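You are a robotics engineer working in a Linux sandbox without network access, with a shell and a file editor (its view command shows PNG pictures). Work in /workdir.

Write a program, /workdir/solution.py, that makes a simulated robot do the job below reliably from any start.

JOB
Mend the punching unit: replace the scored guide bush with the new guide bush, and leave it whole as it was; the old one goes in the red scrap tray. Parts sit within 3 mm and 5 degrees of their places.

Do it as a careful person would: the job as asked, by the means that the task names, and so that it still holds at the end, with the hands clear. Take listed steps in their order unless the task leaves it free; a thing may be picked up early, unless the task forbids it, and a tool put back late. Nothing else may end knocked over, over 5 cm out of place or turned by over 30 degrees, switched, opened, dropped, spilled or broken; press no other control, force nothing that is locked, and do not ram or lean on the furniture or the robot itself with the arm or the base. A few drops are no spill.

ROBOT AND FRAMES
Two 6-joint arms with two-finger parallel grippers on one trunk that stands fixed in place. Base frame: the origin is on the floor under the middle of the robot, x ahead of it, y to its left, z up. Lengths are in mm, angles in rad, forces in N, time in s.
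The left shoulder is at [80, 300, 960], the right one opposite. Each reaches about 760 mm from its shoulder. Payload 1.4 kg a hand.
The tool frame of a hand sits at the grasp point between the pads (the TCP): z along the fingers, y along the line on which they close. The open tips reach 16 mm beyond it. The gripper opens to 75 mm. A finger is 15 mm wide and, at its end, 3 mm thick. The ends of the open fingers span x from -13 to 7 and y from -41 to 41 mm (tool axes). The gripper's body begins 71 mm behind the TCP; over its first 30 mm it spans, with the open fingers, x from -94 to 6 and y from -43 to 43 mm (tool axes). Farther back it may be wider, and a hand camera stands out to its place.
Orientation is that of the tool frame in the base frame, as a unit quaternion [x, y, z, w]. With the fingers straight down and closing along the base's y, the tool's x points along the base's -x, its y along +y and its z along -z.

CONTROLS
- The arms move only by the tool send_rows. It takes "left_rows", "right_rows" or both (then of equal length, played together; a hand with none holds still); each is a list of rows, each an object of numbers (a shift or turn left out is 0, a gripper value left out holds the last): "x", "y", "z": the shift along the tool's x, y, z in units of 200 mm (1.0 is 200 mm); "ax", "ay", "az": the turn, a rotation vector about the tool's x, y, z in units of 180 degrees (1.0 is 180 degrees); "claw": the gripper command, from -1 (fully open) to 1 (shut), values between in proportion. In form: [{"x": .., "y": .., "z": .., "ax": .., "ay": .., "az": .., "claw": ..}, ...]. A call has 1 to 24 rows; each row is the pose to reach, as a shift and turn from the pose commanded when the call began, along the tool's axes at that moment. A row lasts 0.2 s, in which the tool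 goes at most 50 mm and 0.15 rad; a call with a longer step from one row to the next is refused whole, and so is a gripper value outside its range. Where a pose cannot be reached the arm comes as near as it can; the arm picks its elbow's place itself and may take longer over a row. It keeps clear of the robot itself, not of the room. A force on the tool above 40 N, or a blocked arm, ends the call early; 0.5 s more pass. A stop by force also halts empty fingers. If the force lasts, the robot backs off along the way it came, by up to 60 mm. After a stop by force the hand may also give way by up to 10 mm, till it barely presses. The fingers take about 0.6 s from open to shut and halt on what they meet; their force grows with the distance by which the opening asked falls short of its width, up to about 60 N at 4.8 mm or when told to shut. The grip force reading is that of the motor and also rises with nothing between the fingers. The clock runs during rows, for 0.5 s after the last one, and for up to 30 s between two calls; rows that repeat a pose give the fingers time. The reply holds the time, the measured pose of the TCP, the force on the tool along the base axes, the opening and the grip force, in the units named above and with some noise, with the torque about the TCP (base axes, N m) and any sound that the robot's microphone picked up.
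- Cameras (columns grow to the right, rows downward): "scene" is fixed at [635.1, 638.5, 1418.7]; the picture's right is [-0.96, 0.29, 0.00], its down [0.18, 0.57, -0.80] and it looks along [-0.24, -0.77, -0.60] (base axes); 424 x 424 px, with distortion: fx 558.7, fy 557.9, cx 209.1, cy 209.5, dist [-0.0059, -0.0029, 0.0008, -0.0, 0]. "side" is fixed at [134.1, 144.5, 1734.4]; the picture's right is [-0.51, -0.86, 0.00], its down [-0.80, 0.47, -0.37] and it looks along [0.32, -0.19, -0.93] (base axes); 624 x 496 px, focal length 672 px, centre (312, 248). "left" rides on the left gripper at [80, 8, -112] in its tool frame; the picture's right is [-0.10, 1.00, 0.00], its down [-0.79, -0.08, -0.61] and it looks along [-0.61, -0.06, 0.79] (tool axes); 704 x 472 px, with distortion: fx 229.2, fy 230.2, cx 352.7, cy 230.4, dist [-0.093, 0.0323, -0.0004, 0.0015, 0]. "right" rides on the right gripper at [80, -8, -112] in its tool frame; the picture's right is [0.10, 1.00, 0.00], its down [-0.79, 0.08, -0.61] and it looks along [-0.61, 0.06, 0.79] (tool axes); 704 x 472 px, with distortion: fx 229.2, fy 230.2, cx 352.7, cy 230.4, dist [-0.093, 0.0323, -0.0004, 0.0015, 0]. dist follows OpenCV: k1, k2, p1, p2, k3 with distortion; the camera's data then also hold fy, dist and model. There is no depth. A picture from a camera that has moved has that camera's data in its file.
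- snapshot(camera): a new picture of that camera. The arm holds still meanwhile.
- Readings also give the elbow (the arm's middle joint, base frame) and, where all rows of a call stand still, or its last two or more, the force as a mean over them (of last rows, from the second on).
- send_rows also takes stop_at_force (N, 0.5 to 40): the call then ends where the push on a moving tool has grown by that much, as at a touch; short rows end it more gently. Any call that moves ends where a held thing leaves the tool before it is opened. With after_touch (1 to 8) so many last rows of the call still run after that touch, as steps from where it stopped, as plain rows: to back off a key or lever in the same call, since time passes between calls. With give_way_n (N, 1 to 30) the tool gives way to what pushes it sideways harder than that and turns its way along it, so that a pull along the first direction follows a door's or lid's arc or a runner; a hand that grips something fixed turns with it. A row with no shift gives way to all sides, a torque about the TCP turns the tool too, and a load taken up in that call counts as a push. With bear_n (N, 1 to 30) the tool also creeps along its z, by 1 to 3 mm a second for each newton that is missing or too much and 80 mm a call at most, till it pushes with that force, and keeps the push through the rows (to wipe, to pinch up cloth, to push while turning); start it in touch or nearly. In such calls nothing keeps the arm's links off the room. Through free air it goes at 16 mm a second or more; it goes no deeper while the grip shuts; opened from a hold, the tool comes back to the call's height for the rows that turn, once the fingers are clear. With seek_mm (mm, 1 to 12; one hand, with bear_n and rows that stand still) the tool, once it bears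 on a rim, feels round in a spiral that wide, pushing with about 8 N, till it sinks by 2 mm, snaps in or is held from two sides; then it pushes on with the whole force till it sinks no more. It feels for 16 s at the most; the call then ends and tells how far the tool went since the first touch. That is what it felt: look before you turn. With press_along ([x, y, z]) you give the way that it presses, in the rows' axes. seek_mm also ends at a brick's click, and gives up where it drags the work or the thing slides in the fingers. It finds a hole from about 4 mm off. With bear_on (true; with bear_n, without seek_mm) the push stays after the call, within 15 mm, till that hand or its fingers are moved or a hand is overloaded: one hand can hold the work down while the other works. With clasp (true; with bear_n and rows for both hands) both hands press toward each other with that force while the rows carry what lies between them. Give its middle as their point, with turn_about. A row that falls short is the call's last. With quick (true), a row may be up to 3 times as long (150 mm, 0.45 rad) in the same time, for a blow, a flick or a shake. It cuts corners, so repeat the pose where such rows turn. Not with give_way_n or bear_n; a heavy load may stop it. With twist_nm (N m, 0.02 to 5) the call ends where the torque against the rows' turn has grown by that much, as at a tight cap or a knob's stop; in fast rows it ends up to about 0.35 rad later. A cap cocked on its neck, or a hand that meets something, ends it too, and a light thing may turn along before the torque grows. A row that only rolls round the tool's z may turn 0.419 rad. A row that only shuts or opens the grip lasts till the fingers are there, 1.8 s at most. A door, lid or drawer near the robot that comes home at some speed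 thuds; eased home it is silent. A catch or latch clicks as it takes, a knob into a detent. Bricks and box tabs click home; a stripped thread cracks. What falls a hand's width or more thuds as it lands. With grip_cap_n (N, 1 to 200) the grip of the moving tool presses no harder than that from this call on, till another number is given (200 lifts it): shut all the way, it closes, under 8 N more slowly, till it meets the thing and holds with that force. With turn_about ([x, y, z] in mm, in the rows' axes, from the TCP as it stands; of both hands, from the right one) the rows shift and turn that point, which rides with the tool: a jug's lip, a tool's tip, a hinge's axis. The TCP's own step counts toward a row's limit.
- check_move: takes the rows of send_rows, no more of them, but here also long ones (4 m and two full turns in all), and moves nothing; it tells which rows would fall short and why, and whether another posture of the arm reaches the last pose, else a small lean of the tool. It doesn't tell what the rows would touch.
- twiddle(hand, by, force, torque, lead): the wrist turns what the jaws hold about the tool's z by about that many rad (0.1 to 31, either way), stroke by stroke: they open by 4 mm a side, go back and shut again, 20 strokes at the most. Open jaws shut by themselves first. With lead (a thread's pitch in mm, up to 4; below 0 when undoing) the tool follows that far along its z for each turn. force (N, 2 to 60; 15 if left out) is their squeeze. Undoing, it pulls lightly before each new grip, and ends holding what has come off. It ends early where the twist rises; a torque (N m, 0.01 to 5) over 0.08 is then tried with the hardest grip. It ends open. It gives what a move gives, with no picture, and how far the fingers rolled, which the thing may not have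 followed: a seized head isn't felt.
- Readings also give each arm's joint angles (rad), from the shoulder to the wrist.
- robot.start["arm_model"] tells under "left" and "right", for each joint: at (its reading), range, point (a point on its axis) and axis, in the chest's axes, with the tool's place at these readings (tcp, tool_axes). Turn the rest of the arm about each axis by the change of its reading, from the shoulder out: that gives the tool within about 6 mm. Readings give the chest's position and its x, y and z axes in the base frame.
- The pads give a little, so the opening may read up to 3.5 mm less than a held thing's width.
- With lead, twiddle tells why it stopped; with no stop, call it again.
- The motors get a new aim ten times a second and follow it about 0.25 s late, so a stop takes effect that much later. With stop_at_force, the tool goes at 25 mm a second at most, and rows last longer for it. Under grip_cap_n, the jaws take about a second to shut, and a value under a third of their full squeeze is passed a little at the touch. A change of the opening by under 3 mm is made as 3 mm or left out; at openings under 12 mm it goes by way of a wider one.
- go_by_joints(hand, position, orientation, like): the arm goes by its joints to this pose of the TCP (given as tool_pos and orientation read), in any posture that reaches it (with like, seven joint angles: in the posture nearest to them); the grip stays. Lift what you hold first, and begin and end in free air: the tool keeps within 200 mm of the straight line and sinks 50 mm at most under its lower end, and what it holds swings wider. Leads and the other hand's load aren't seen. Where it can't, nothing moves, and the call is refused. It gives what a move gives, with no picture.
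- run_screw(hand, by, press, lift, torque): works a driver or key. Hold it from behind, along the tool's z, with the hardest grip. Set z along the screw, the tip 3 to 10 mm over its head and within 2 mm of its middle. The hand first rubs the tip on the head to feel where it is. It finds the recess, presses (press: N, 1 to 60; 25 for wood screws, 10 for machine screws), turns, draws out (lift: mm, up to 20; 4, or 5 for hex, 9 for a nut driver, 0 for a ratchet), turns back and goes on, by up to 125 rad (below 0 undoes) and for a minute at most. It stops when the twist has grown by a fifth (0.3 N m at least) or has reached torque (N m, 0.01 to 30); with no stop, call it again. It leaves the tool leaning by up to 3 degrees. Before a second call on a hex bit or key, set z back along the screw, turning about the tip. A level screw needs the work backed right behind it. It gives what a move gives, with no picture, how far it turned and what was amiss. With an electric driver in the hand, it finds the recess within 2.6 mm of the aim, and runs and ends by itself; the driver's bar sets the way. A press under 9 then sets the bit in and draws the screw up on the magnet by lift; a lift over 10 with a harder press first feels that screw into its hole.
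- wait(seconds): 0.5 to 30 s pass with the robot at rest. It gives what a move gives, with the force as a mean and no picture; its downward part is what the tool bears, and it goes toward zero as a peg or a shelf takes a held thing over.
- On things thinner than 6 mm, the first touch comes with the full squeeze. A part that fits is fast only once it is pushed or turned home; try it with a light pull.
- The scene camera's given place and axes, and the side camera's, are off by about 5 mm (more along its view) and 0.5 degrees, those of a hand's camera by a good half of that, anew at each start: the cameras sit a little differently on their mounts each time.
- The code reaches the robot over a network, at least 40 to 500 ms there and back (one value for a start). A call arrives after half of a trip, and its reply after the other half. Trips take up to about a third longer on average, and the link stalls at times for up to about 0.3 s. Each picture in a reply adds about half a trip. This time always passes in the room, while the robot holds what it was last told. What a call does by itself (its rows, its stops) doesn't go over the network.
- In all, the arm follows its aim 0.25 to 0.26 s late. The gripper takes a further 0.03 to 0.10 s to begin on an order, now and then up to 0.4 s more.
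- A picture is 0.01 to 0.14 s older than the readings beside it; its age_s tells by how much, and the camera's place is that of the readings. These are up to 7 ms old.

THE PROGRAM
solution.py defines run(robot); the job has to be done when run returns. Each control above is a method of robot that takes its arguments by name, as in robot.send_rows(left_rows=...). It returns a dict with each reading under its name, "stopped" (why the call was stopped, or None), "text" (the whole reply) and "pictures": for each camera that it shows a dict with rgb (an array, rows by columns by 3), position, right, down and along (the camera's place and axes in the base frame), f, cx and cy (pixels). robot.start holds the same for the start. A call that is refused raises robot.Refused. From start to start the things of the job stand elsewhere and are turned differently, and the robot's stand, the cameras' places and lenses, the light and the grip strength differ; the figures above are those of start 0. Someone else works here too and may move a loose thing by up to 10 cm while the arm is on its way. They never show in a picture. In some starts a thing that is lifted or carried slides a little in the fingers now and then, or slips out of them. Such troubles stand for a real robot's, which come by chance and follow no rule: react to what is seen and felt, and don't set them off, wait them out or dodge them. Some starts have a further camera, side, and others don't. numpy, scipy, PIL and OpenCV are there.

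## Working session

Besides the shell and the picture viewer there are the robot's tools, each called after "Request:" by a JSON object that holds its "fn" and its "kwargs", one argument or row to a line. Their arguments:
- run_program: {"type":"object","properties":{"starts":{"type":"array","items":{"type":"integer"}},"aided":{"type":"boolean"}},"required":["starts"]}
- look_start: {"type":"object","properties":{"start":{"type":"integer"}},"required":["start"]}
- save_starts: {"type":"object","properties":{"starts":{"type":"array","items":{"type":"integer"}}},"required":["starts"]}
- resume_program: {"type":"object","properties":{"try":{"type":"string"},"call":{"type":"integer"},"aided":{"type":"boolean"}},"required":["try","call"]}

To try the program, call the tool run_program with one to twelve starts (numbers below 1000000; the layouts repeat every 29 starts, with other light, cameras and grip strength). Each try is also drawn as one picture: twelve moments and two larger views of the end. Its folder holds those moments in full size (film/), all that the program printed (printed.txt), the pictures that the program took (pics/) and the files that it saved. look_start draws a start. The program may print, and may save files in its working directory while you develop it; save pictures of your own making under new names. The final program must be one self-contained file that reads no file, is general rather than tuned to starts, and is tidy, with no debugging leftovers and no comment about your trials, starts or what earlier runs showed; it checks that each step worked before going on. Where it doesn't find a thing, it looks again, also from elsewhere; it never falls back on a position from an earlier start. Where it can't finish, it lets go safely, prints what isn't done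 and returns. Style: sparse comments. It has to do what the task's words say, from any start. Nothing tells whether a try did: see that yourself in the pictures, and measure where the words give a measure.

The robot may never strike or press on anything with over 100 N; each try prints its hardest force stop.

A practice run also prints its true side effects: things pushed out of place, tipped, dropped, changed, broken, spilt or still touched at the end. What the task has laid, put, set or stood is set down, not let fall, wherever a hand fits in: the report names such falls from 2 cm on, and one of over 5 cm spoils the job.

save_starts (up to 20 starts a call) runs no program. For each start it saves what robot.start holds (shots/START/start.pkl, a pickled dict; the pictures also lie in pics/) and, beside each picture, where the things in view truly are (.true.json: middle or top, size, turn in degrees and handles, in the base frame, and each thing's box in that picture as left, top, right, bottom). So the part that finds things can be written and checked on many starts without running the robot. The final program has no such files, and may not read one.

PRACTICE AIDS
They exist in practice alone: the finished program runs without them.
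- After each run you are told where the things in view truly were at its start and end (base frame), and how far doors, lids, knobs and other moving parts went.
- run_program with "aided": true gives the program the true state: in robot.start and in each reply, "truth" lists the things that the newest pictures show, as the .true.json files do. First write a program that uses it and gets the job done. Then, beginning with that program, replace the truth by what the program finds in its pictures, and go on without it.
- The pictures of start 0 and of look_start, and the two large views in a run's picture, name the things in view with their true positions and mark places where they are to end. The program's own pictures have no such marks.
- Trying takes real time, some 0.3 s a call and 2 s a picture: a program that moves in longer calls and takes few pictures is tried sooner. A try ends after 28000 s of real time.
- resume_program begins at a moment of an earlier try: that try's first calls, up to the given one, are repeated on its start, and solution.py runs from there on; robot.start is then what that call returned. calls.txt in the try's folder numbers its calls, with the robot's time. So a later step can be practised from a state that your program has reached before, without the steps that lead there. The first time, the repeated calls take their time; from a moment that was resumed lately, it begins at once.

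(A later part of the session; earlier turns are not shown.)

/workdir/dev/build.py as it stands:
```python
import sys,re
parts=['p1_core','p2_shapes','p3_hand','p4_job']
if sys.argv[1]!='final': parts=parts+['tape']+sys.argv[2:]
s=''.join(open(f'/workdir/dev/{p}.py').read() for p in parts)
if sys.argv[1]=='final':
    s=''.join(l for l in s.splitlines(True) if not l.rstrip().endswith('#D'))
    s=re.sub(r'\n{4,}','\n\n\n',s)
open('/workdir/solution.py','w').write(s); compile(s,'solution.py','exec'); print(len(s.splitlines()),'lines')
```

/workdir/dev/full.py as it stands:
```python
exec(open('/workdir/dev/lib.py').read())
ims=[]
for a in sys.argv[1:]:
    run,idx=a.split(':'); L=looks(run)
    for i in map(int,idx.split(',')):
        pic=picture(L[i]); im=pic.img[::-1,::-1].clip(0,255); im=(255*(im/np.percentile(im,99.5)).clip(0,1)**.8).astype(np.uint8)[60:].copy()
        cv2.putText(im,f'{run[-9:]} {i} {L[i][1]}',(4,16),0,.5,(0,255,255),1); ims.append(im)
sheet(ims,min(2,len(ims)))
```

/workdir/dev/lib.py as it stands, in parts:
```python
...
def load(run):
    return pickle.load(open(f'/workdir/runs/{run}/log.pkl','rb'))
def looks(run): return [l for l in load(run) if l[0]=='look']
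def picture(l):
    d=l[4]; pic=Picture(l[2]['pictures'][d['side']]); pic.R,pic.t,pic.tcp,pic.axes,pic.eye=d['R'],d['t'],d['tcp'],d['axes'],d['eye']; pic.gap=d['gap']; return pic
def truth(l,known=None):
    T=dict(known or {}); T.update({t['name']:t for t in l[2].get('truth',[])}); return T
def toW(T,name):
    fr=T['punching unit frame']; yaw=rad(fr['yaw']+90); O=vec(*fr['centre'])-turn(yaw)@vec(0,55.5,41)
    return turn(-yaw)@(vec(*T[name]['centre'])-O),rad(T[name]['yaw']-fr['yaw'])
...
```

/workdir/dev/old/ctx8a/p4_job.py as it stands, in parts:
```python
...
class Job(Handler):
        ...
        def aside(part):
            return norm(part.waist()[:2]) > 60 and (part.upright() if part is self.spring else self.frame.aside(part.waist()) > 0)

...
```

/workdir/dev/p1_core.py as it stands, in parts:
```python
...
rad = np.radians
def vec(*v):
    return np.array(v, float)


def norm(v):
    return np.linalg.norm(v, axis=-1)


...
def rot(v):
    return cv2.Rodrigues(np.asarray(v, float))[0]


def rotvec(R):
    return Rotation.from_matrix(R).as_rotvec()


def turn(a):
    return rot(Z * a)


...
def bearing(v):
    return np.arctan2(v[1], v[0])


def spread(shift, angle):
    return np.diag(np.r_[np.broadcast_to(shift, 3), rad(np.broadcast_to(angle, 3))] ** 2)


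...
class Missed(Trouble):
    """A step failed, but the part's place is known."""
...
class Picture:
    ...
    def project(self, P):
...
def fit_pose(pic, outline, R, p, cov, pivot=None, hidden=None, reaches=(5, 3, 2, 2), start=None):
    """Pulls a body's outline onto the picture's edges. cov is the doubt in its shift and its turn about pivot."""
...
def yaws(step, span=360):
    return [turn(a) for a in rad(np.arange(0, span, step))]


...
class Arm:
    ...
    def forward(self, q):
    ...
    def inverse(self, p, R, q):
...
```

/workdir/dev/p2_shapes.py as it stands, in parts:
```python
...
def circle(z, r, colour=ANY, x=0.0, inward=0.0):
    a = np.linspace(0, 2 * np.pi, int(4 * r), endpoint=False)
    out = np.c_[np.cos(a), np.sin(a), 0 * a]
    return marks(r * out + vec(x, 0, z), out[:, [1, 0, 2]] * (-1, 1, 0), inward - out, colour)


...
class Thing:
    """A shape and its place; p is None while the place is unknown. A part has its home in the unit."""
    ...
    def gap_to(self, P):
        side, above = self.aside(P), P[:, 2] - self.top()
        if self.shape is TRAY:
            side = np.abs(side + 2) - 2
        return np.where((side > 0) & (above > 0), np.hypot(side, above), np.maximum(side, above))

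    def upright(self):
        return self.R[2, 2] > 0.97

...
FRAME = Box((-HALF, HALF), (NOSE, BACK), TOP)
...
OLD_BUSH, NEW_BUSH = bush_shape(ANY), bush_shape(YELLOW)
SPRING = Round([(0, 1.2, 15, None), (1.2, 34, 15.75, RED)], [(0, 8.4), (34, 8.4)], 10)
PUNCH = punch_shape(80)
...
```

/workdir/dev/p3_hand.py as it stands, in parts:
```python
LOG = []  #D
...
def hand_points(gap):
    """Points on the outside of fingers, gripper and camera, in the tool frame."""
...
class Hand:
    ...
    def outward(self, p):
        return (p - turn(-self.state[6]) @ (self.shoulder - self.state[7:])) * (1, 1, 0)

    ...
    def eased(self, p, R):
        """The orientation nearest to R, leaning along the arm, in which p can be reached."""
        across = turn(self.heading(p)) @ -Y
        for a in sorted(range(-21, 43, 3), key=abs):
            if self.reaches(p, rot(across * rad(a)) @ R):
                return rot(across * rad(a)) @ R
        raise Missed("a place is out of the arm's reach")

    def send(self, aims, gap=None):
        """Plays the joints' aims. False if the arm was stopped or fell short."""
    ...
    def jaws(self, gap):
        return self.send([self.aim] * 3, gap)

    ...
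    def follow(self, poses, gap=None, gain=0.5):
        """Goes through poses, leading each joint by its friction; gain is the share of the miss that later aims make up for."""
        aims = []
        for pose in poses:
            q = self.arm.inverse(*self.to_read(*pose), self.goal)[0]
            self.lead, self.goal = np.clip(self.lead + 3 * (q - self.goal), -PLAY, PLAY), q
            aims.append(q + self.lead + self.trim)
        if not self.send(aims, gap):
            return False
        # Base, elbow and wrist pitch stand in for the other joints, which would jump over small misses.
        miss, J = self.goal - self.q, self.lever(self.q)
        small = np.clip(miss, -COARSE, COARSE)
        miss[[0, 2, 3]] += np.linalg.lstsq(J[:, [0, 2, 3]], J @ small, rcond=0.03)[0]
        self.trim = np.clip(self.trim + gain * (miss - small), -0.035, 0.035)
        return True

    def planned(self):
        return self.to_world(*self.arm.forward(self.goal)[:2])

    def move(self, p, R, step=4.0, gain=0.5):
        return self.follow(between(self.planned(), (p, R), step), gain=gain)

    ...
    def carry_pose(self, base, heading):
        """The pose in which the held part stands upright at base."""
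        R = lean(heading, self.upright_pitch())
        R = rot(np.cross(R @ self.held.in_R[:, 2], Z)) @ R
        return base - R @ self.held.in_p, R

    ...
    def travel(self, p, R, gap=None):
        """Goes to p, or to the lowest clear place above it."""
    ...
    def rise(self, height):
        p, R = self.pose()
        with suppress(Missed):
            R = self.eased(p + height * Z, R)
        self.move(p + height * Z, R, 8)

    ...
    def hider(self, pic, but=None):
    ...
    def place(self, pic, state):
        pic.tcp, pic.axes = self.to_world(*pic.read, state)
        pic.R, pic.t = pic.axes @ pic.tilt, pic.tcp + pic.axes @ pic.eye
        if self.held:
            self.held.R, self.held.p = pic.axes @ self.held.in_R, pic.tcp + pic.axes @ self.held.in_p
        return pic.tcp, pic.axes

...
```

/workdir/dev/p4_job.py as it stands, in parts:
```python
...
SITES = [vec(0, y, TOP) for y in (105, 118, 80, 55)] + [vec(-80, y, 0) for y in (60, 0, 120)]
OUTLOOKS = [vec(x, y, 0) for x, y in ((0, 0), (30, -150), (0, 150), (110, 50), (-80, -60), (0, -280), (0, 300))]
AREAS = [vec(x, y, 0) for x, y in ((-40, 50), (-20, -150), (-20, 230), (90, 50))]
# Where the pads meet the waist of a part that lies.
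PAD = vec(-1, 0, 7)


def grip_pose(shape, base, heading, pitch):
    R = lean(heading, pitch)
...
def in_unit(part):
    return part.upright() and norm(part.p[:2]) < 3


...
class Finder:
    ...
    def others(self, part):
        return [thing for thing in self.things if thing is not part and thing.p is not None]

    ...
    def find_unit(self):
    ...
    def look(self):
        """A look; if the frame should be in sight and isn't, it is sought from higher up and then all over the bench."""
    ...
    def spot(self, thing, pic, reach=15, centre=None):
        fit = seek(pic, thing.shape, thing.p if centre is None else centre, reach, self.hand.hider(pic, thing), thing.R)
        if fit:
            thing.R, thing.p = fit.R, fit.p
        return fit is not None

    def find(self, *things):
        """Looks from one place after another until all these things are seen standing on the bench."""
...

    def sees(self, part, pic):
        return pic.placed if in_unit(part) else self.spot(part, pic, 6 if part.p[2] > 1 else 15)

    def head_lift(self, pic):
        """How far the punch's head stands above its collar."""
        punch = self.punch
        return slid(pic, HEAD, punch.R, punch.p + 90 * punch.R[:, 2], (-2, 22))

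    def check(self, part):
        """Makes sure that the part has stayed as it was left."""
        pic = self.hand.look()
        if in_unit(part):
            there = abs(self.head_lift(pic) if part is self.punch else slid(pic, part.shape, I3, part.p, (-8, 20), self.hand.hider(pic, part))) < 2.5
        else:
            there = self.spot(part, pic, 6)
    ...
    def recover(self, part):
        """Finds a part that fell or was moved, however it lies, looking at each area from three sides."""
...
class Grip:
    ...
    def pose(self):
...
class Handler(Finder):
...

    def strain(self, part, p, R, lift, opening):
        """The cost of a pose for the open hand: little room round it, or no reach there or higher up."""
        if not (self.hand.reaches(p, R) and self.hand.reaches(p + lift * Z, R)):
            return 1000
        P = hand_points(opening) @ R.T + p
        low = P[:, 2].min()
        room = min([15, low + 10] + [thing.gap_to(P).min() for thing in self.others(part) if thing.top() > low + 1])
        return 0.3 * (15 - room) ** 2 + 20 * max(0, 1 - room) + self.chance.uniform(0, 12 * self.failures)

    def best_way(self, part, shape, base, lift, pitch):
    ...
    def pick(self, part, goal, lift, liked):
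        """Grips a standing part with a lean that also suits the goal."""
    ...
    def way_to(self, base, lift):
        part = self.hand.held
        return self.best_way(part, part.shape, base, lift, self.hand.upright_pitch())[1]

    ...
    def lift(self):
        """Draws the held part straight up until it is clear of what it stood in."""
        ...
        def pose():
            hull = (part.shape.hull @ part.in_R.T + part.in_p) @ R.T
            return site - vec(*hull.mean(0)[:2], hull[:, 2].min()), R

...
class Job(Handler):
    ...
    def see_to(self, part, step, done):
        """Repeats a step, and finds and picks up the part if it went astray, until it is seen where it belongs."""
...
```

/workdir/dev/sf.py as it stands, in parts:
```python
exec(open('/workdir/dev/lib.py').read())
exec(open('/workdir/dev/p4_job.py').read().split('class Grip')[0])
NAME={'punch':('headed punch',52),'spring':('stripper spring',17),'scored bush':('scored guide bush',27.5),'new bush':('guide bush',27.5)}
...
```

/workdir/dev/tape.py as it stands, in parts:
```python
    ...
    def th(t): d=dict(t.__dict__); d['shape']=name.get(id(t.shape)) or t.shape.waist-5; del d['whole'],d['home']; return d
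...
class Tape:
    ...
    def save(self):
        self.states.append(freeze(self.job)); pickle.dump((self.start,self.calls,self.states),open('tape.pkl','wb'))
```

View /tmp/v.png

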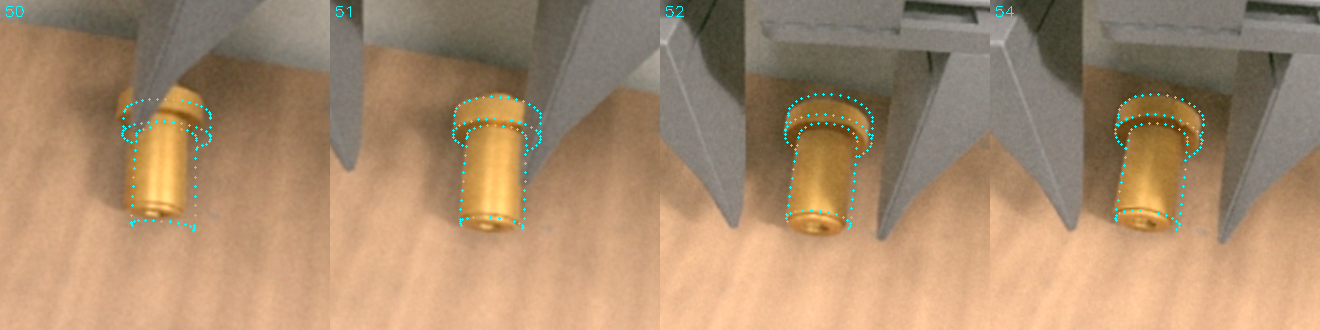

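```bash
cd /workdir
python3 - <<'EOF'
s=open('dev/p3_hand.py').read()
s=s.replace('''        if not self.send(aims, gap):
            return False
''','''        if not self.send(aims, gap):
            return False
        if norm(self.planned()[0] - self.pose()[0]) > 30:
            self.goal = self.q
            self.send([self.q])
            raise Missed("the hand was held off by something")
''')
open('dev/p3_hand.py','w').write(s)
s=open('dev/p4_job.py').read()
s=s.replace("(0, -280), (0, 300)","(0, -230), (0, 300)")
s=s.replace('''        return 0.3 * (15 - room) ** 2 + 20 * max(0, 1 - room) + self.chance.uniform(0, 12 * self.failures)
''','''        caution = 0.03 * self.overhang(np.vstack([P, WRIST @ R.T + p])) ** 2 + self.chance.uniform(0, 12)
        return 0.3 * (15 - room) ** 2 + 20 * max(0, 1 - room) + self.failures * caution
''')
s=s.replace('''    def strain(self''','''    def overhang(self, P):
        """How far the points stand out beyond the arm and the things on the bench, where there may be a wall."""
        free = [((thing.p + thing.shape.hull @ thing.R.T) @ COMPASS).max(0) + (65 if thing.home is None else 15) for thing in self.others(None)]
        free.append(100 - self.hand.outward(np.zeros(3)) @ COMPASS)
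        return max(0, ((P @ COMPASS).max(0) - np.max(free, 0)).max())

    def strain(self''')
s=s.replace('''PAD = vec(-1, 0, 7)
''','''PAD = vec(-1, 0, 7)
WRIST = np.array([45 * R[0] + vec(x, 0, z) for x, z in ((-40, -166), (0, -240)) for R in yaws(45)])
COMPASS = np.column_stack([R[0] for R in yaws(15)])
''')
s=s.replace('''    def sees(self, part, pic):
        return pic.placed if in_unit(part) else self.spot(part, pic, 6 if part.p[2] > 1 else 15)
''','''    def sees(self, part, pic):
        hand = self.hand
        if in_unit(part):
            return pic.placed
        seen = self.spot(part, pic, 15 if part.p[2] < 1 or not pic.placed else 6)
        if seen and not pic.placed and not part.upright():
            # With the frame out of sight, the part's size tells how high the hand is.
            fit = fit_pose(pic, part.shape.outline, part.R, part.p, spread(5, (0.01, 0.01, 3)), None, hand.hider(pic, part))
            hand.state[2] -= fit.p[2] - part.p[2]
            pic.log['notes'].append(('height', round(fit.share, 2), fit.p - part.p))  #D
            part.R, part.p = fit.R, vec(*fit.p[:2], part.p[2])
            hand.place(pic, hand.state)
        return seen
''')
open('dev/p4_job.py','w').write(s)
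EOF
cat > dev/xt.py <<'EOF'


def run(robot):
    robot = Tape(robot); job = Job(robot)
    rng = np.random.default_rng(int(robot.start['pictures']['scene']['rgb'].astype(int).sum()))
    try:
        job.find_unit(); job.find(job.new, job.block, job.tray)
        new, hand = job.new, job.hand; first = new.p.copy()
        for trial in range(5):
            for _ in range(300):
                site = first + turn(rng.uniform(0, 6.3)) @ X * rng.uniform(30, 85)
                a = rng.uniform(0, 6.3); end = site + 45 * turn(a) @ X
                if all(t.aside(s) > 22 for t in job.others(new) for s in (site, end)) and min(site[0], end[0]) > -95 and max(site[0], end[0]) < 75 and min(site[1], end[1]) > -275: break
            job.failures = 0; job.pick(new, site, 40, 18); job.lift(); job.failures = 1
            h = job.way_to(site, 30); p, R = hand.carry_pose(site + 3 * Z, h)
            Q = rot(turn(a) @ Y * rad(22)); p, R = site + Q @ (p - site) + 6 * Z, Q @ R
            R = hand.eased(p, R); hand.travel(p, R); hand.look(); hand.move(p, R); hand.look(); hand.held = None; hand.jaws(75); hand.jaws(75); hand.rise(60)
            LOG.append(('drop', 'new bush', end))
            try:
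                job.recover(new)
                if not new.upright(): job.see_to(new, None, lambda part: part.upright())
                LOG.append(('astray', 'TRIAL OK'))
            except Trouble as t:
                LOG.append(('astray', 'TRIAL FAILED ' + str(t))); break
    except Trouble as t:
        print('Trouble', t)
    finally:
        pickle.dump(LOG, open('log.pkl', 'wb')); robot.save()
EOF
python3 dev/build.py dev xt
```

```text
1679 lines
```

Request:
{"fn": "run_program", "kwargs": {
  "starts": [24,13,8],
  "aided": true
}}

```text
start 24: the program ran to its end; ended at 993 s after 389 calls; force stops 0; side effects: none; picture: runs/032_start24/film.png
truly, at the start (base frame, mm): guide bush middle [439.0, -325.0, 767.0], turned 14.0 degrees; stripper spring middle [483.0, -122.0, 849.0], turned -90.0 degrees; spring collar middle [483.0, -122.0, 871.0], turned -90.0 degrees; headed punch middle [483.0, -122.0, 838.0], turned -90.0 degrees; scored guide bush middle [483.0, -122.0, 811.0], turned -90.0 degrees; red scrap tray top [473.0, 100.0, 744.0], turned -90.0 degrees; blue plug gauge middle [425.0, 297.0, 773.0], turned -90.0 degrees; green plug gauge middle [449.0, 253.0, 773.0], turned -90.0 degrees; white plug gauge middle [473.0, 297.0, 773.0], turned -90.0 degrees; tool block middle [463.0, -215.0, 755.0], turned -90.0 degrees; red plug gauge middle [497.0, 253.0, 773.0], turned -90.0 degrees; gauge block middle [473.0, 275.0, 751.0], turned -90.0 degrees; yellow plug gauge middle [521.0, 297.0, 773.0], turned -90.0 degrees; punching unit frame middle [483.0, -66.0, 781.0], turned -90.0 degrees; stamped bracket middle [417.0, 470.0, 751.0], turned -90.0 degrees; scrap tray middle [473.0, 100.0, 754.0], turned -90.0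 degrees
truly, at the end (base frame, mm): guide bush middle [479.0, -19.0, 849.0], turned 144.0 degrees; stripper spring middle [483.0, -122.0, 849.0], turned -90.0 degrees; spring collar middle [483.0, -122.0, 871.0], turned -90.0 degrees; headed punch middle [483.0, -122.0, 838.0], turned -90.0 degrees; scored guide bush middle [483.0, -122.0, 811.0], turned -90.0 degrees; red scrap tray top [473.0, 100.0, 744.0], turned -90.0 degrees; punching unit frame middle [483.0, -66.0, 781.0], turned -90.0 degrees; leaflet middle [675.0, 4.0, 873.0], turned -92.0 degrees; tool block middle [463.0, -215.0, 755.0], turned -90.0 degrees; scrap tray middle [473.0, 100.0, 754.0], turned -90.0 degrees; blue plug gauge middle [425.0, 297.0, 773.0], turned -90.0 degrees; green plug gauge middle [449.0, 253.0, 773.0], turned -90.0 degrees; white plug gauge middle [473.0, 297.0, 773.0], turned -90.0 degrees; red plug gauge middle [497.0, 253.0, 773.0], turned -90.0 degrees; gauge block middle [473.0, 275.0, 751.0], turned -90.0 degrees; yellow plug gauge middle [521.0, 297.0, 773.0], turned -90.0 degrees
solution.py:477: RuntimeWarning: Mean of empty slice.
  score = (sample(green, at + 3 * n) - sample(green, at - 3 * n)).mean(1)
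  ret = um.true_divide(

start 13: the program ran to its end; ended at 1105 s after 460 calls; force stops 0; side effects: none; picture: runs/032_start13/film.png
truly, at the start (base frame, mm): guide bush middle [460.0, -297.0, 767.0], turned 131.0 degrees; stripper spring middle [483.0, -122.0, 849.0], turned -90.0 degrees; spring collar middle [483.0, -122.0, 871.0], turned -90.0 degrees; headed punch middle [483.0, -122.0, 838.0], turned -90.0 degrees; scored guide bush middle [483.0, -122.0, 811.0], turned -90.0 degrees; red scrap tray top [473.0, 100.0, 744.0], turned -90.0 degrees; tool block middle [463.0, -215.0, 755.0], turned -90.0 degrees; punching unit frame middle [483.0, -66.0, 781.0], turned -90.0 degrees; scrap tray middle [473.0, 100.0, 754.0], turned -90.0 degrees; green plug gauge middle [449.0, 253.0, 773.0], turned -90.0 degrees; blue plug gauge middle [425.0, 297.0, 773.0], turned -90.0 degrees; red plug gauge middle [497.0, 253.0, 773.0], turned -90.0 degrees; leaflet middle [660.0, -195.0, 873.0], turned -85.0 degrees; white plug gauge middle [473.0, 297.0, 773.0], turned -90.0 degrees; gauge block middle [473.0, 275.0, 751.0], turned -90.0 degrees; yellow plug gauge middle [521.0, 297.0, 773.0], turned -90.0 degrees
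truly, at the end (base frame, mm): guide bush middle [491.0, -39.0, 849.0], turned -65.0 degrees; stripper spring middle [483.0, -122.0, 849.0], turned -90.0 degrees; spring collar middle [483.0, -122.0, 871.0], turned -90.0 degrees; headed punch middle [483.0, -122.0, 838.0], turned -90.0 degrees; scored guide bush middle [483.0, -122.0, 811.0], turned -90.0 degrees; red scrap tray top [473.0, 100.0, 744.0], turned -90.0 degrees; punching unit frame middle [483.0, -67.0, 781.0], turned -90.0 degrees; tool block middle [463.0, -215.0, 755.0], turned -90.0 degrees; leaflet middle [660.0, -195.0, 873.0], turned -85.0 degrees; scrap tray middle [473.0, 100.0, 754.0], turned -90.0 degrees; blue plug gauge middle [425.0, 297.0, 773.0], turned -90.0 degrees; green plug gauge middle [449.0, 253.0, 773.0], turned -90.0 degrees; white plug gauge middle [473.0, 297.0, 773.0], turned -90.0 degrees; red plug gauge middle [497.0, 253.0, 773.0], turned -90.0 degrees; gauge block middle [473.0, 275.0, 751.0], turned -90.0 degrees; yellow plug gauge middle [521.0, 297.0, 773.0], turned -90.0 degrees

start 8: the program ran to its end; ended at 760 s after 353 calls; force stops 0; side effects: none; picture: runs/032_start8/film.png
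truly, at the start (base frame, mm): guide bush middle [414.0, -153.0, 767.0], turned -161.0 degrees; stripper spring middle [483.0, -122.0, 849.0], turned -90.0 degrees; spring collar middle [483.0, -122.0, 871.0], turned -90.0 degrees; headed punch middle [483.0, -122.0, 838.0], turned -90.0 degrees; scored guide bush middle [483.0, -122.0, 811.0], turned -90.0 degrees; red scrap tray top [473.0, 100.0, 744.0], turned -90.0 degrees; blue plug gauge middle [425.0, 297.0, 773.0], turned -90.0 degrees; green plug gauge middle [449.0, 253.0, 773.0], turned -90.0 degrees; white plug gauge middle [473.0, 297.0, 773.0], turned -90.0 degrees; red plug gauge middle [497.0, 253.0, 773.0], turned -90.0 degrees; gauge block middle [473.0, 275.0, 751.0], turned -90.0 degrees; yellow plug gauge middle [521.0, 297.0, 773.0], turned -90.0 degrees; tool block middle [463.0, -215.0, 755.0], turned -90.0 degrees; stamped bracket middle [417.0, 470.0, 751.0], turned -90.0 degrees; punching unit frame middle [483.0, -66.0, 781.0], turned -90.0 degrees; scrap tray middle [473.0, 100.0, 754.0], turned -90.0 degrees
truly, at the end (base frame, mm): guide bush middle [398.0, -130.0, 756.0], turned -176.0 degrees; stripper spring middle [486.0, -123.0, 849.0], turned -88.0 degrees; spring collar middle [486.0, -123.0, 871.0], turned -86.0 degrees; headed punch middle [486.0, -122.0, 838.0], turned -78.0 degrees; scored guide bush middle [485.0, -122.0, 811.0], turned -90.0 degrees; red scrap tray top [473.0, 100.0, 744.0], turned -90.0 degrees; tool block middle [463.0, -215.0, 755.0], turned -90.0 degrees; punching unit frame middle [485.0, -66.0, 781.0], turned -90.0 degrees; leaflet middle [680.0, -83.0, 873.0], turned -94.0 degrees; blue plug gauge middle [425.0, 297.0, 773.0], turned -90.0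 degrees; green plug gauge middle [449.0, 253.0, 773.0], turned -90.0 degrees; scrap tray middle [473.0, 100.0, 754.0], turned -90.0 degrees; white plug gauge middle [473.0, 297.0, 773.0], turned -90.0 degrees; red plug gauge middle [497.0, 253.0, 773.0], turned -90.0 degrees; gauge block middle [473.0, 275.0, 751.0], turned -90.0 degrees; yellow plug gauge middle [521.0, 297.0, 773.0], turned -90.0 degrees
```

```bash
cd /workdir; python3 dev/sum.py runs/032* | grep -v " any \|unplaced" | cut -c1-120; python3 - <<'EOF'
exec(open('/workdir/dev/lib.py').read())
for r in ('24','13','8'):
    print(r,[(round(l[4]['share'],2),n[1],n[2].round(1).tolist()) for l in looks('032_start'+r) for n in l[4]['notes'] if n[0]=='height'][:12])
EOF
```

```text
== 032_start13 
 11 c36 drop new bush (15 -192 -0)
  found new bush (24 -188 15) t81 err (1 2 -1) T 81
  turn 213 at 43 sw/pitch 44 15 -> (0 55 82) 105 -58
  found new bush (10 53 109) t0 err (0 -0 0) T 0
 27 c87 TRIAL OK
 34 c109 drop new bush (25 -244 -0)
  found new bush (-2 -234 15) t79 err (-1 2 -1) T 81
  turn 147 at 43 sw/pitch -42 15 -> (0 80 82) -30 86
 49 c171 the fingers did not get round the new bush
  turn 214 at 10 sw/pitch -42 15 -> (0 55 82) -45 86
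  found new bush (16 73 109) t0 err (-0 1 0) T 0
 59 c211 TRIAL OK
 66 c236 drop new bush (7 -227 -0)
  found new bush (-5 -215 16) t79 err (-1 1 -0) T 81
  turn 146 at 43 sw/pitch 4 15 -> (0 80 82) -30 86
  found new bush (11 83 109) t0 err (-1 1 0) T 0
 82 c293 TRIAL OK
 89 c315 drop new bush (-23 -181 -0)
  found new bush (-32 -199 16) t81 err (-0 3 0) T 81
  turn 157 at 10 sw/pitch -6 9 -> (0 118 82) -15 82
  found new bush (13 124 109) t0 err (-0 -1 0) T 0
 105 c369 TRIAL OK
 112 c393 drop new bush (49 -204 -0)
  found new bush (42 -200 16) t79 err (3 6 -0) T 81
  turn 152 at 43 sw/pitch 4 15 -> (0 80 82) -30 86
  found new bush (7 80 108) t0 err (-1 -3 -1) T 0
 135 c460 TRIAL OK
== 032_start24 ing: Mean of empty slice. |   score = (sample(green, at + 3 * n) - sample(green, at - 3 * n)).mean(1) | /
 9 c27 drop new bush (-48 -203 -0)
  found new bush (-54 -189 16) t81 err (0 6 0) T 81
  turn 151 at 43 sw/pitch -91 15 -> (0 118 82) -30 88
  found new bush (-52 79 16) t82 err (3 3 0) T 81
  turn 36 at 43 sw/pitch -19 33 -> (-80 0 0) 75 -49
  found new bush (-79 -1 27) t0 err (1 1 -0) T 0
 34 c105 TRIAL OK
 41 c127 drop new bush (14 -162 -0)
  found new bush (3 -158 16) t81 err (-1 3 -0) T 81
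  turn 144 at 43 sw/pitch -18 15 -> (0 118 82) 0 88
  found new bush (-8 116 109) t0 err (2 2 -0) T 0
 56 c171 TRIAL OK
 63 c194 drop new bush (-44 -204 -0)
  found new bush (-69 -194 16) t80 err (-2 1 -0) T 81
  turn 142 at 43 sw/pitch -105 15 -> (0 105 82) -15 87
  found new bush (-13 99 109) t0 err (1 -0 0) T 0
 78 c241 TRIAL OK
 85 c264 drop new bush (-93 -175 -0)
  found new bush (-106 -189 17) t81 err (1 5 1) T 81
  turn 44 at 43 sw/pitch -45 33 -> (-80 0 0) 75 -48
 89 c272 the new bush is not where it was
  found new bush (-106 -190 16) t81 err (1 3 0) T 81
  turn 42 at 43 sw/pitch -45 51 -> (-80 0 0) 75 -30
 93 c280 the new bush is not where it was
  found new bush (-105 -190 16) t81 err (2 4 0) T 81
  turn 46 at 43 sw/pitch 135 -27 -> (0 118 82) 0 54
  found new bush (3 119 109) t0 err (1 2 -0) T 0
 108 c328 TRIAL OK
 115 c351 drop new bush (-67 -144 -0)
  found new bush (-48 -172 16) t81 err (0 3 0) T 81
  turn 93 at 43 sw/pitch 64 -9 -> (0 105 82) 0 72
  found new bush (-3 102 109) t0 err (1 -0 -0) T 0
 128 c389 TRIAL OK
== 032_start8 
 9 c27 drop new bush (-57 40 -0)
  found new bush (-61 31 15) t81 err (0 -0 -1) T 81
  turn 248 at 10 sw/pitch 21 15 -> (0 80 82) -45 88
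 23 c92 the fingers did not get round the new bush
  turn 260 at 10 sw/pitch 21 15 -> (0 55 82) -60 88
 34 c150 the fingers did not get round the new bush
  turn 286 at 10 sw/pitch 21 15 -> (0 80 82) -45 88
 45 c208 the fingers did not get round the new bush
  turn 289 at 10 sw/pitch 21 39 -> (-80 0 0) 60 39
  found new bush (-79 -8 15) t81 err (1 2 -1) T 81
  turn 112 at 43 sw/pitch 62 3 -> (0 80 82) -30 84
 68 c305 the fingers did not get round the new bush
  turn 106 at 43 sw/pitch 62 3 -> (0 118 82) -15 84
 69 c308 the new bush is not where it was
  found new bush (-86 -8 15) t81 err (1 1 -1) T 81
  turn 46 at 43 sw/pitch 66 -9 -> (0 118 82) 0 72
 73 c317 the new bush is not where it was
  found new bush (-86 -8 15) t81 err (1 1 -1) T 81
  turn 82 at 43 sw/pitch 66 -9 -> (0 80 82) -15 72
 78 c328 the new bush is not where it was
  found new bush (-86 -8 15) t80 err (1 1 -1) T 81
  turn 57 at 43 sw/pitch 66 -15 -> (0 80 82) -15 65
 82 c337 the new bush is not where it was
  found new bush (-86 -7 15) t81 err (1 1 -1) T 81
  turn 46 at 43 sw/pitch 66 -15 -> (0 118 82) 15 66
 86 c346 the new bush is not where it was
  found new bush (-86 -8 15) t81 err (1 1 -1) T 81
 89 c353 TRIAL FAILED the new bush could not be put in its place
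24 [(0.0, np.float64(0.95), [0.3, -2.5, -3.5]), (0.0, np.float64(0.77), [-0.0, 0.1, 0.1]), (0.0, np.float64(0.8), [-0.0, 0.4, 0.4]), (0.0, np.float64(0.9), [-0.3, -2.0, -3.6]), (0.0, np.float64(0.75), [-0.1, -0.3, -0.3]), (0.0, np.float64(0.71), [0.2, 0.7, 0.7]), (0.0, np.float64(0.77), [0.2, 0.7, -2.3]), (0.0, np.float64(0.79), [0.0, 0.0, -0.1]), (0.0, np.float64(0.78), [-0.1, -0.3, 1.3])]
13 [(np.float64(0.82), np.float64(0.64), [4.1, 1.4, -2.9]), (np.float64(0.02), np.float64(0.79), [1.9, -2.3, -2.2]), (np.float64(0.02), np.float64(0.83), [0.2, -0.1, -0.2]), (np.float64(0.15), np.float64(0.69), [-0.3, 0.3, 0.4]), (np.float64(0.26), np.float64(0.68), [-1.3, 1.3, 2.2]), (np.float64(0.14), np.float64(0.72), [2.1, -2.4, -2.1]), (np.float64(0.04), np.float64(0.66), [-1.6, 1.5, 2.6]), (np.float64(0.2), np.float64(0.69), [2.4, -2.4, -2.3]), (0.0, np.float64(0.72), [-1.4, 1.3, 2.2]), (np.float64(0.03), np.float64(0.76), [2.0, -2.6, -2.3]), (np.float64(0.06), np.float64(0.8), [-1.6, 2.0, 2.4]), (np.float64(0.38), np.float64(0.75), [1.5, -2.4, -1.9])]
8 [(np.float64(0.61), np.float64(0.65), [0.2, -0.3, 1.0])]
```

```bash
cd /workdir; python3 dev/show.py 032_start8 13 19 s | cut -c1-130 | awk '!/n1 /' | head -20; python3 dev/show.py 032_start8 58 70 | cut -c1-130;  python3 dev/show.py 032_start13 | grep " lay \| release " | cut -c1-175 | tail -13; python3 dev/full.py 032_start8:17,64,69,73
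```

```text
13 c36 grasp 0.96/300 tcp(-76.3 13.9 176.3) g40.0 seek 0.57 0.75 143 (-79.0 11.3 10.7)
      c37 n24 t119 tcp(-74.6 16.7 81.1) lag(1.7 1.4 6.9) F(0.3 0.3 1.4) Mz0.05 g40.0  
      c38 n12 t122 tcp(-74.4 16.9 40.9) lag(2.5 1.3 14.3) F(-2.3 -0.8 7.3) Mz0.02 g39.8  
14 c39 close_in 0.96/139 tcp(-75.0 15.3 42.0) g39.8 seek 0.67 0.8 150 (-78.2 11.6 10.7)
      c40 n2 t125 tcp(-75.6 17.1 39.1) lag(0.8 1.3 21.4) F(-5.8 -2.6 12.8) Mz0.0 g39.8  
15 c48 close_in 0.96/134 tcp(-77.4 16.4 37.1) g39.4 seek 0.69 0.81 152 (-78.0 12.2 10.7)
      c49 n4 t136 tcp(-77.6 17.0 38.7) lag(-0.9 1.7 16.4) F(-6.5 -2.2 8.5) Mz-0.05 g39.8  
16 c50 close_in 0.95/147 tcp(-78.6 16.9 37.1) g39.8 seek 0.7 0.81 141 (-78.0 12.1 10.7)
17 c59 close_in 0.94/138 tcp(-78.2 16.9 36.9) g39.1 seek 0.71 0.83 142 (-78.1 12.1 10.7)
      c60 n5 t149 tcp(-77.8 16.9 39.2) lag(-4.8 12.2 17.7) F(-9.9 -0.6 7.2) Mz0.06 g39.4  
18 c61 close_in 0.95/145 tcp(-78.8 17.0 37.4) g39.4 seek 0.69 0.81 138 (-78.0 12.3 10.7)
58 c252 grasp 0.94/190 tcp(-76.7 2.0 121.0) g51.0 seek 0.44 0.6 114 (-82.2 -35.2 11.0)
59 c254 close_in 0.91/116 tcp(-78.7 3.1 39.4) g51.0 seek 0.54 0.74 139 (-82.7 -35.3 11.0)
60 c261 close_in 0.93/114 tcp(-82.4 6.3 25.8) g50.7 seek 0.57 0.69 129 (-82.6 -35.1 11.0)
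61 c263 close_in 0.94/119 tcp(-81.8 5.6 29.5) g50.9 seek 0.58 0.8 150 (-82.8 -35.1 11.0)
62 c272 close_in 0.95/119 tcp(-81.8 6.5 28.8) g50.2 seek 0.56 0.77 145 (-82.6 -35.0 11.0)
63 c274 close_in 0.88/110 tcp(-81.8 4.2 30.3) g50.7 seek 0.54 0.78 146 (-82.8 -35.4 11.0)
64 c283 close_in 0.89/110 tcp(-82.5 4.8 27.7) g50.2 seek 0.56 0.73 138 (-82.6 -35.2 11.0)
65 c285 close_in 0.91/112 tcp(-82.8 3.0 28.9) g50.7 seek 0.6 0.69 130 (-82.5 -35.2 11.0)
66 c294 close_in 0.92/112 tcp(-82.9 2.8 27.5) g50.1 seek 0.61 0.67 126 (-82.7 -35.1 11.0)
67 c296 close_in 0.90/110 tcp(-83.5 2.6 28.1) g50.7 seek 0.62 0.73 138 (-83.0 -35.2 11.0)
68 c305 close_in 0.92/114 tcp(-84.0 3.0 28.3) g50.1 seek 0.55 0.74 140 (-82.9 -35.2 11.0)
   astray the fingers did not get round the new bush
   turn new bush 106 43.35 35.4 62 3 (0.0 118.0 82.0) -15 84
69 c308 grasp 0.91/196 tcp(-70.8 -4.4 111.1) g51.0 seek 0.41 0.72 138 (-88.0 -34.9 11.0)
   astray the new bush is not where it was
77 c271 lay 0.25/32 tcp(-4.8 80.4 153.7) g34.6 part(-6.1 79.8 111.9) tilt(9.1 1.3) err(-14.7 -2.1 9.0) T12 held 0.61 92 (0.2 -0.2 0.0) (0.1 0.5 -0.0)|slid 0.52 79 (2.1 -0.3 -0
78 c273 lay 0.48/46 tcp(-5.3 79.3 134.4) g34.6 part(-5.8 78.9 92.6) tilt(8.3 0.8) err(-14.8 -1.2 8.8) T11 
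79 c283 release 0.43/45 tcp(-3.5 81.7 132.6) g34.6 part(-3.5 82.0 90.8) tilt(7.5 -0.2) err(-15.8 -1.6 7.1) T9 
97 c336 lay 0.39/45 tcp(-14.3 111.8 114.0) g22.9 part(-7.9 114.1 104.2) tilt(9.5 5.8) err(-19.4 -8.6 18.2) T12 
98 c340 lay 0.90/296 tcp(-114.3 -55.9 283.9) g22.9 part(-119.4 -58.5 273.4) tilt(49.7 23.9) err(1.5 -2.5 -1.1) T74 
99 c343 lay 0.36/31 tcp(-14.0 113.1 121.9) g22.9 part(-7.4 115.6 112.3) tilt(8.3 4.4) err(-14.5 -4.8 12.4) T10 held 0.84 57 (-0.8 -0.2 -0.0) (-0.0 0.0 0.0)
100 c345 lay 0.38/48 tcp(-10.0 114.9 105.3) g22.9 part(-4.0 117.4 95.8) tilt(7.3 3.4) err(-14.5 -6.5 12.0) T8 
101 c355 release 0.42/52 tcp(-9.6 117.0 103.5) g22.9 part(-3.5 119.6 94.2) tilt(6.5 2.5) err(-16.4 -5.6 10.5) T7 
128 c431 lay 0.38/31 tcp(-9.2 79.8 148.3) g35.4 part(-8.7 78.1 105.5) tilt(9.9 2.9) err(-17.9 -4.9 13.5) T12 
129 c435 lay 0.91/186 tcp(-113.9 -53.5 286.4) g35.4 part(-150.0 -70.0 270.0) tilt(51.1 23.2) err(3.6 1.6 -1.4) T79 
130 c438 lay 0.27/32 tcp(-7.3 81.2 155.9) g35.4 part(-5.7 80.4 113.0) tilt(8.6 1.8) err(-10.6 -3.2 10.2) T10 held 0.71 111 (0.2 0.7 0.0) (0.7 0.1 -0.0)
131 c440 lay 0.50/44 tcp(-6.8 79.6 136.9) g35.4 part(-4.5 79.9 94.1) tilt(8.0 1.1) err(-10.7 -2.1 10.3) T9 
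132 c450 release 0.52/47 tcp(-6.6 81.1 135.3) g35.1 part(-3.8 82.1 92.5) tilt(7.4 0.3) err(-12.3 -1.3 8.7) T8 
```

View /tmp/v.png

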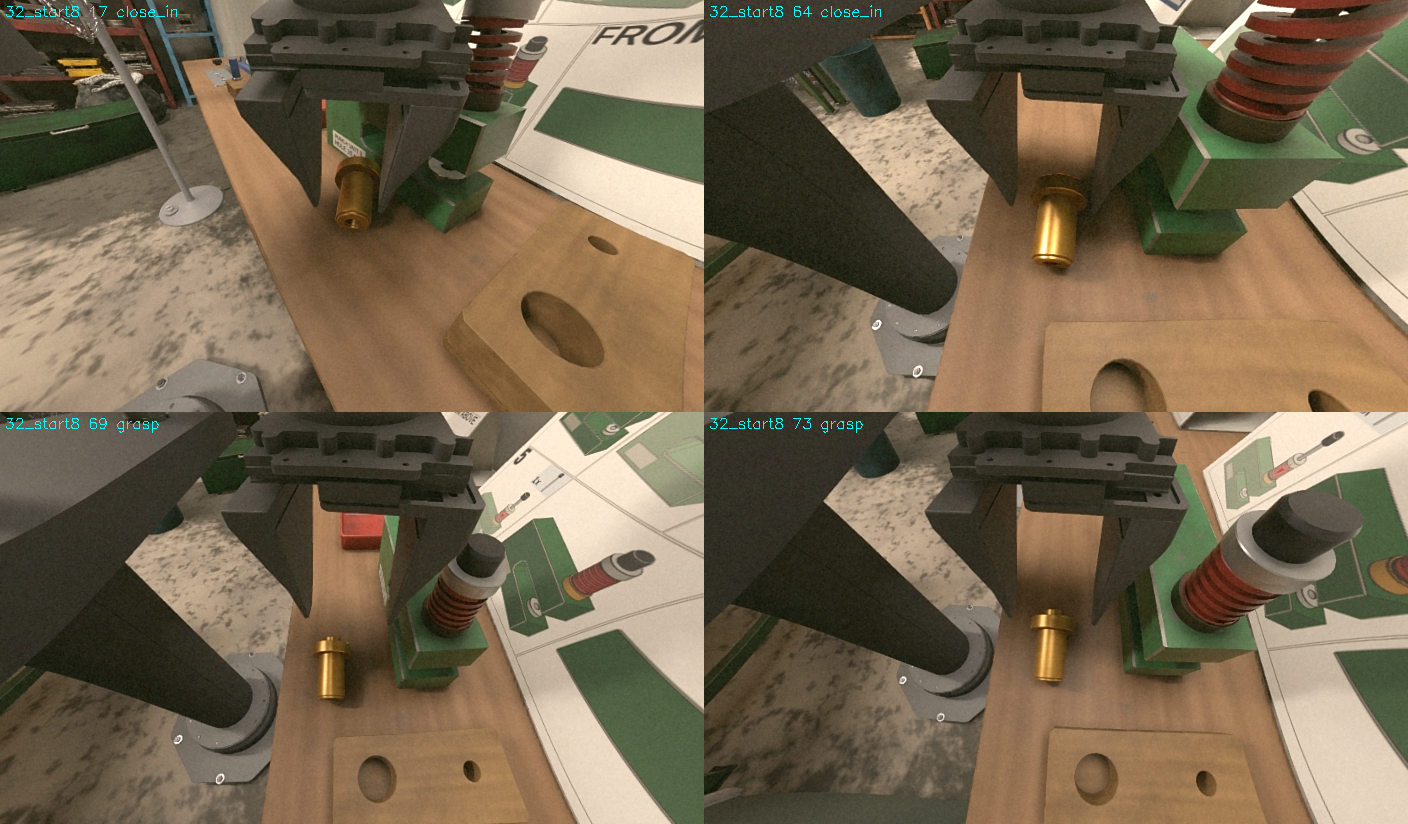

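```bash
cd /workdir; python3 dev/show.py 032_start8 59 65 s | cut -c1-110 | awk 'NR%2==1' | head -16; python3 - <<'EOF'
exec(open('/workdir/dev/lib.py').read())
L=looks('032_start8')
for k in (17,64):
    d=L[k][4]; R,p=d['things']['new bush']; P=hand_points(d['gap'])@d['axes'].T+d['tcp']
    print('axis',R[:,2].round(2).tolist(),'flange',p+43.35*R[:,2],'tcp',d['tcp'],'axes z',d['axes'][:,2].round(2).tolist(),'y',d['axes'][:,1].round(2).tolist())
    for n,s in (('frame',FRAME),('scored bush',OLD_BUSH),('spring',SPRING),('punch',PUNCH)):
        t=type('T',(),{})(); th=Thing(n,s); th.R,th.p=d['things'][n]; g=th.gap_to(P); print('  ',n,g.min().round(1),hand_points(d['gap'])[g.argmin()])
ims=[]
for k in (64,):
    pic=picture(L[k]); d=L[k][4]; a=pic.img.astype(np.uint8).copy(); a=cv2.resize((255*(a/255.)**.6).astype(np.uint8),None,fx=2,fy=2)
    for u in pic.project(hand_points(d['gap'])@d['axes'].T+d['tcp']): cv2.circle(a,(int(2*u[0]),int(2*u[1])),2,(0,255,255),-1)
    cv2.imwrite('/tmp/v.png',a[:520,330:1200,::-1])
EOF
```

```text
59 c254 close_in 0.91/116 tcp(-78.7 3.1 39.4) g51.0 seek 0.54 0.74 139 (-82.7 -35.3 11.0)
      c256 n1 t458 tcp(-78.7 6.4 33.8) lag(-0.9 -1.8 7.0) F(-0.6 -0.7 3.4) Mz0.1 g50.9  
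      c258 n1 t461 tcp(-80.2 6.9 30.1) lag(0.3 1.4 12.3) F(-3.1 -1.9 4.3) Mz0.15 g50.7  
      c260 n1 t463 tcp(-81.5 5.8 25.3) lag(-1.3 1.6 14.2) F(-4.8 -2.0 5.9) Mz0.17 g50.7  
      c262 n4 t466 tcp(-80.7 6.0 30.6) lag(-10.9 -1.3 -10.6) F(-1.7 1.3 -0.8) Mz0.06 g50.9  
      c264 n2 t468 tcp(-81.1 6.6 30.2) lag(-10.9 0.7 1.7) F(-3.8 0.1 1.6) Mz0.19 g50.7  
      c266 n1 t470 tcp(-81.2 6.6 30.0) lag(-9.6 3.6 7.5) F(-1.8 1.7 3.5) Mz0.34 g50.5  
      c268 n1 t473 tcp(-81.2 6.6 29.4) lag(-11.0 5.2 13.1) F(-5.0 0.4 7.5) Mz0.42 g50.5  
      c270 n1 t475 tcp(-81.8 6.9 27.5) lag(-8.1 10.1 17.8) F(-7.3 0.4 8.9) Mz0.46 g50.2  
62 c272 close_in 0.95/119 tcp(-81.8 6.5 28.8) g50.2 seek 0.56 0.77 145 (-82.6 -35.0 11.0)
63 c274 close_in 0.88/110 tcp(-81.8 4.2 30.3) g50.7 seek 0.54 0.78 146 (-82.8 -35.4 11.0)
      c276 n1 t483 tcp(-81.4 5.2 29.6) lag(-12.2 10.0 8.4) F(-7.3 -0.5 5.2) Mz0.5 g50.5  
      c278 n1 t485 tcp(-81.3 5.2 29.3) lag(-11.7 11.4 13.6) F(-7.2 -0.6 7.6) Mz0.45 g50.4  
      c280 n1 t487 tcp(-81.4 5.6 28.8) lag(-9.4 13.7 19.5) F(-7.9 -1.1 10.8) Mz0.58 g50.2  
      c282 n1 t490 tcp(-82.6 5.4 26.2) lag(-5.3 17.4 24.7) F(-12.0 -1.4 12.7) Mz0.61 g50.2  
      c284 n5 t493 tcp(-82.2 4.6 30.3) lag(-12.6 12.2 -2.1) F(-4.2 2.0 -0.1) Mz0.3 g50.7  
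axis [0.64, 0.75, 0.16] flange [-50.1  44.5  17.7] tcp [-78.2  16.9  36.9] axes z [0.16, 0.21, -0.96] y [-0.76, 0.65, 0.01]
   frame 7.1 [-48.  -28.6 -37. ]
   scored bush 15.9 [-39.  -41.5 -60. ]
   spring 8.8 [-60. -45. -71.]
   punch 7.7 [-60. -45. -71.]
axis [0.1, 0.98, 0.16] flange [-78.3   7.1  17.9] tcp [-82.5   4.8  27.7] axes z [-0.01, 0.06, -1.0] y [-1.0, 0.09, 0.02]
   frame 6.2 [-31.  -47.1 -48. ]
   scored bush 19.3 [  7.  -47.1 -48. ]
   spring 21.3 [  7.  -47.1 -48. ]
   punch 20.2 [  7.  -47.1 -48. ]
```

View /tmp/v.png

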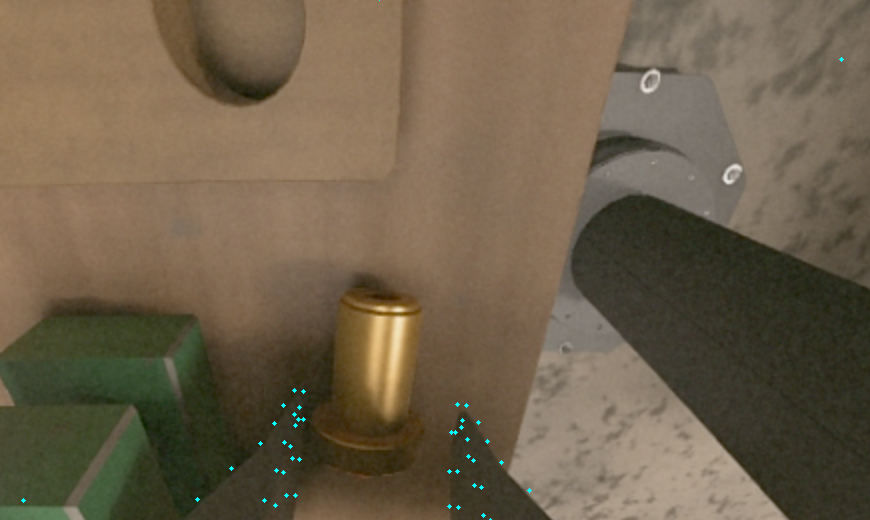

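```bash
cd /workdir; cat > dev/em.py <<'EOF'
exec(open('/workdir/dev/lib.py').read())
import collections
NAME={'new bush':('guide bush',27.5),'spring':('stripper spring',17),'scored bush':('scored guide bush',27.5)}
res=collections.defaultdict(list)
for run in sys.argv[1:]:
    run=run.split('/')[-1]; st=pickle.load(open(f'/workdir/runs/{run}/tape.pkl','rb'))[0]; prev=None; T={}
    for l in looks(run):
        d=l[4]; T=truth(l,T)
        if l[1]=='lookout' or 'punching unit frame' not in T: continue
        arm=Arm(st['arm_model'][d['side']],vec(*st['chest position'])); s=d['state']
        q=arm.inverse(d['p'],d['Rr'],vec(*l[3][d['side']+'_joint angles'])[arm.keep])[0]
        good=d['share']>.88 and d['count']>150; tp=d['tcp']; level=d['axes'][2,2]>-.5 and d['held'] in NAME and NAME[d['held']][0] in truth(l)
        if level:
            R,p=d['things'][d['held']]; n,h=NAME[d['held']]; tp=tp-(p+R[:,2]*h-toW(T,n)[0])
        if prev and (good or level):
            q0,p0,R0,tp0,tR0,s0=prev; W=turn(s0[6]); tpb=W@tp+s0[7:]; t0=W@tp0+s0[7:]; A=turn(bearing(d['p']-arm.points[0])-bearing(p0-arm.points[0]))
            r=rotvec(W@tR0@R0.T); ang=np.degrees(norm(rotvec(d['Rr']@R0.T))); key='level' if level else '<15' if ang<15 else '<50' if ang<50 else '>50'
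            e={'now':d['p']+A@(t0-p0)-tpb}
            for L in (120,170,240): e[f'L{L}']=d['p']+A@(t0-p0-np.cross(r,L*R0[:,2]))+np.cross(A@r,L*d['Rr'][:,2])-tpb
            dq=arm.inverse(t0,W@tR0,q0)[0]-q0; pj,Rj,_=arm.forward(q+dq); e['joint']=pj-tpb
            o={k:norm(v) for k,v in e.items()}
            if not level: o['angnow']=np.degrees(norm(rotvec(rot(A@r)@d['Rr']@(W@d['axes']).T))); o['angjoint']=np.degrees(norm(rotvec(Rj@(W@d['axes']).T)))
            res[key].append(o)
        if good and not level: prev=q,d['p'],d['Rr'],d['tcp'],d['axes'],s
for k,v in res.items(): print(k,len(v),{n:(round(float(np.mean([o[n] for o in v])),1),round(float(np.percentile([o[n] for o in v],95)),1)) for n in v[0]})
EOF
python3 dev/em.py runs/032* runs/031* runs/029* runs/030*
```

```text
<15 777 {'now': (1.4, 4.0), 'L120': (1.4, 3.9), 'L170': (1.4, 3.9), 'L240': (1.4, 3.9), 'joint': (1.7, 4.7), 'angnow': (0.2, 0.6), 'angjoint': (0.2, 0.6)}
<50 122 {'now': (4.6, 11.2), 'L120': (4.4, 10.6), 'L170': (4.4, 11.0), 'L240': (4.5, 11.2), 'joint': (5.7, 17.0), 'angnow': (0.8, 1.8), 'angjoint': (0.6, 1.5)}
>50 103 {'now': (4.3, 11.3), 'L120': (4.4, 11.8), 'L170': (4.6, 11.4), 'L240': (5.0, 11.3), 'joint': (4.7, 11.9), 'angnow': (0.8, 2.2), 'angjoint': (0.8, 1.4)}
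level 30 {'now': (21.6, 27.4), 'L120': (15.6, 21.1), 'L170': (14.4, 19.0), 'L240': (13.8, 20.9), 'joint': (12.0, 21.4)}
```

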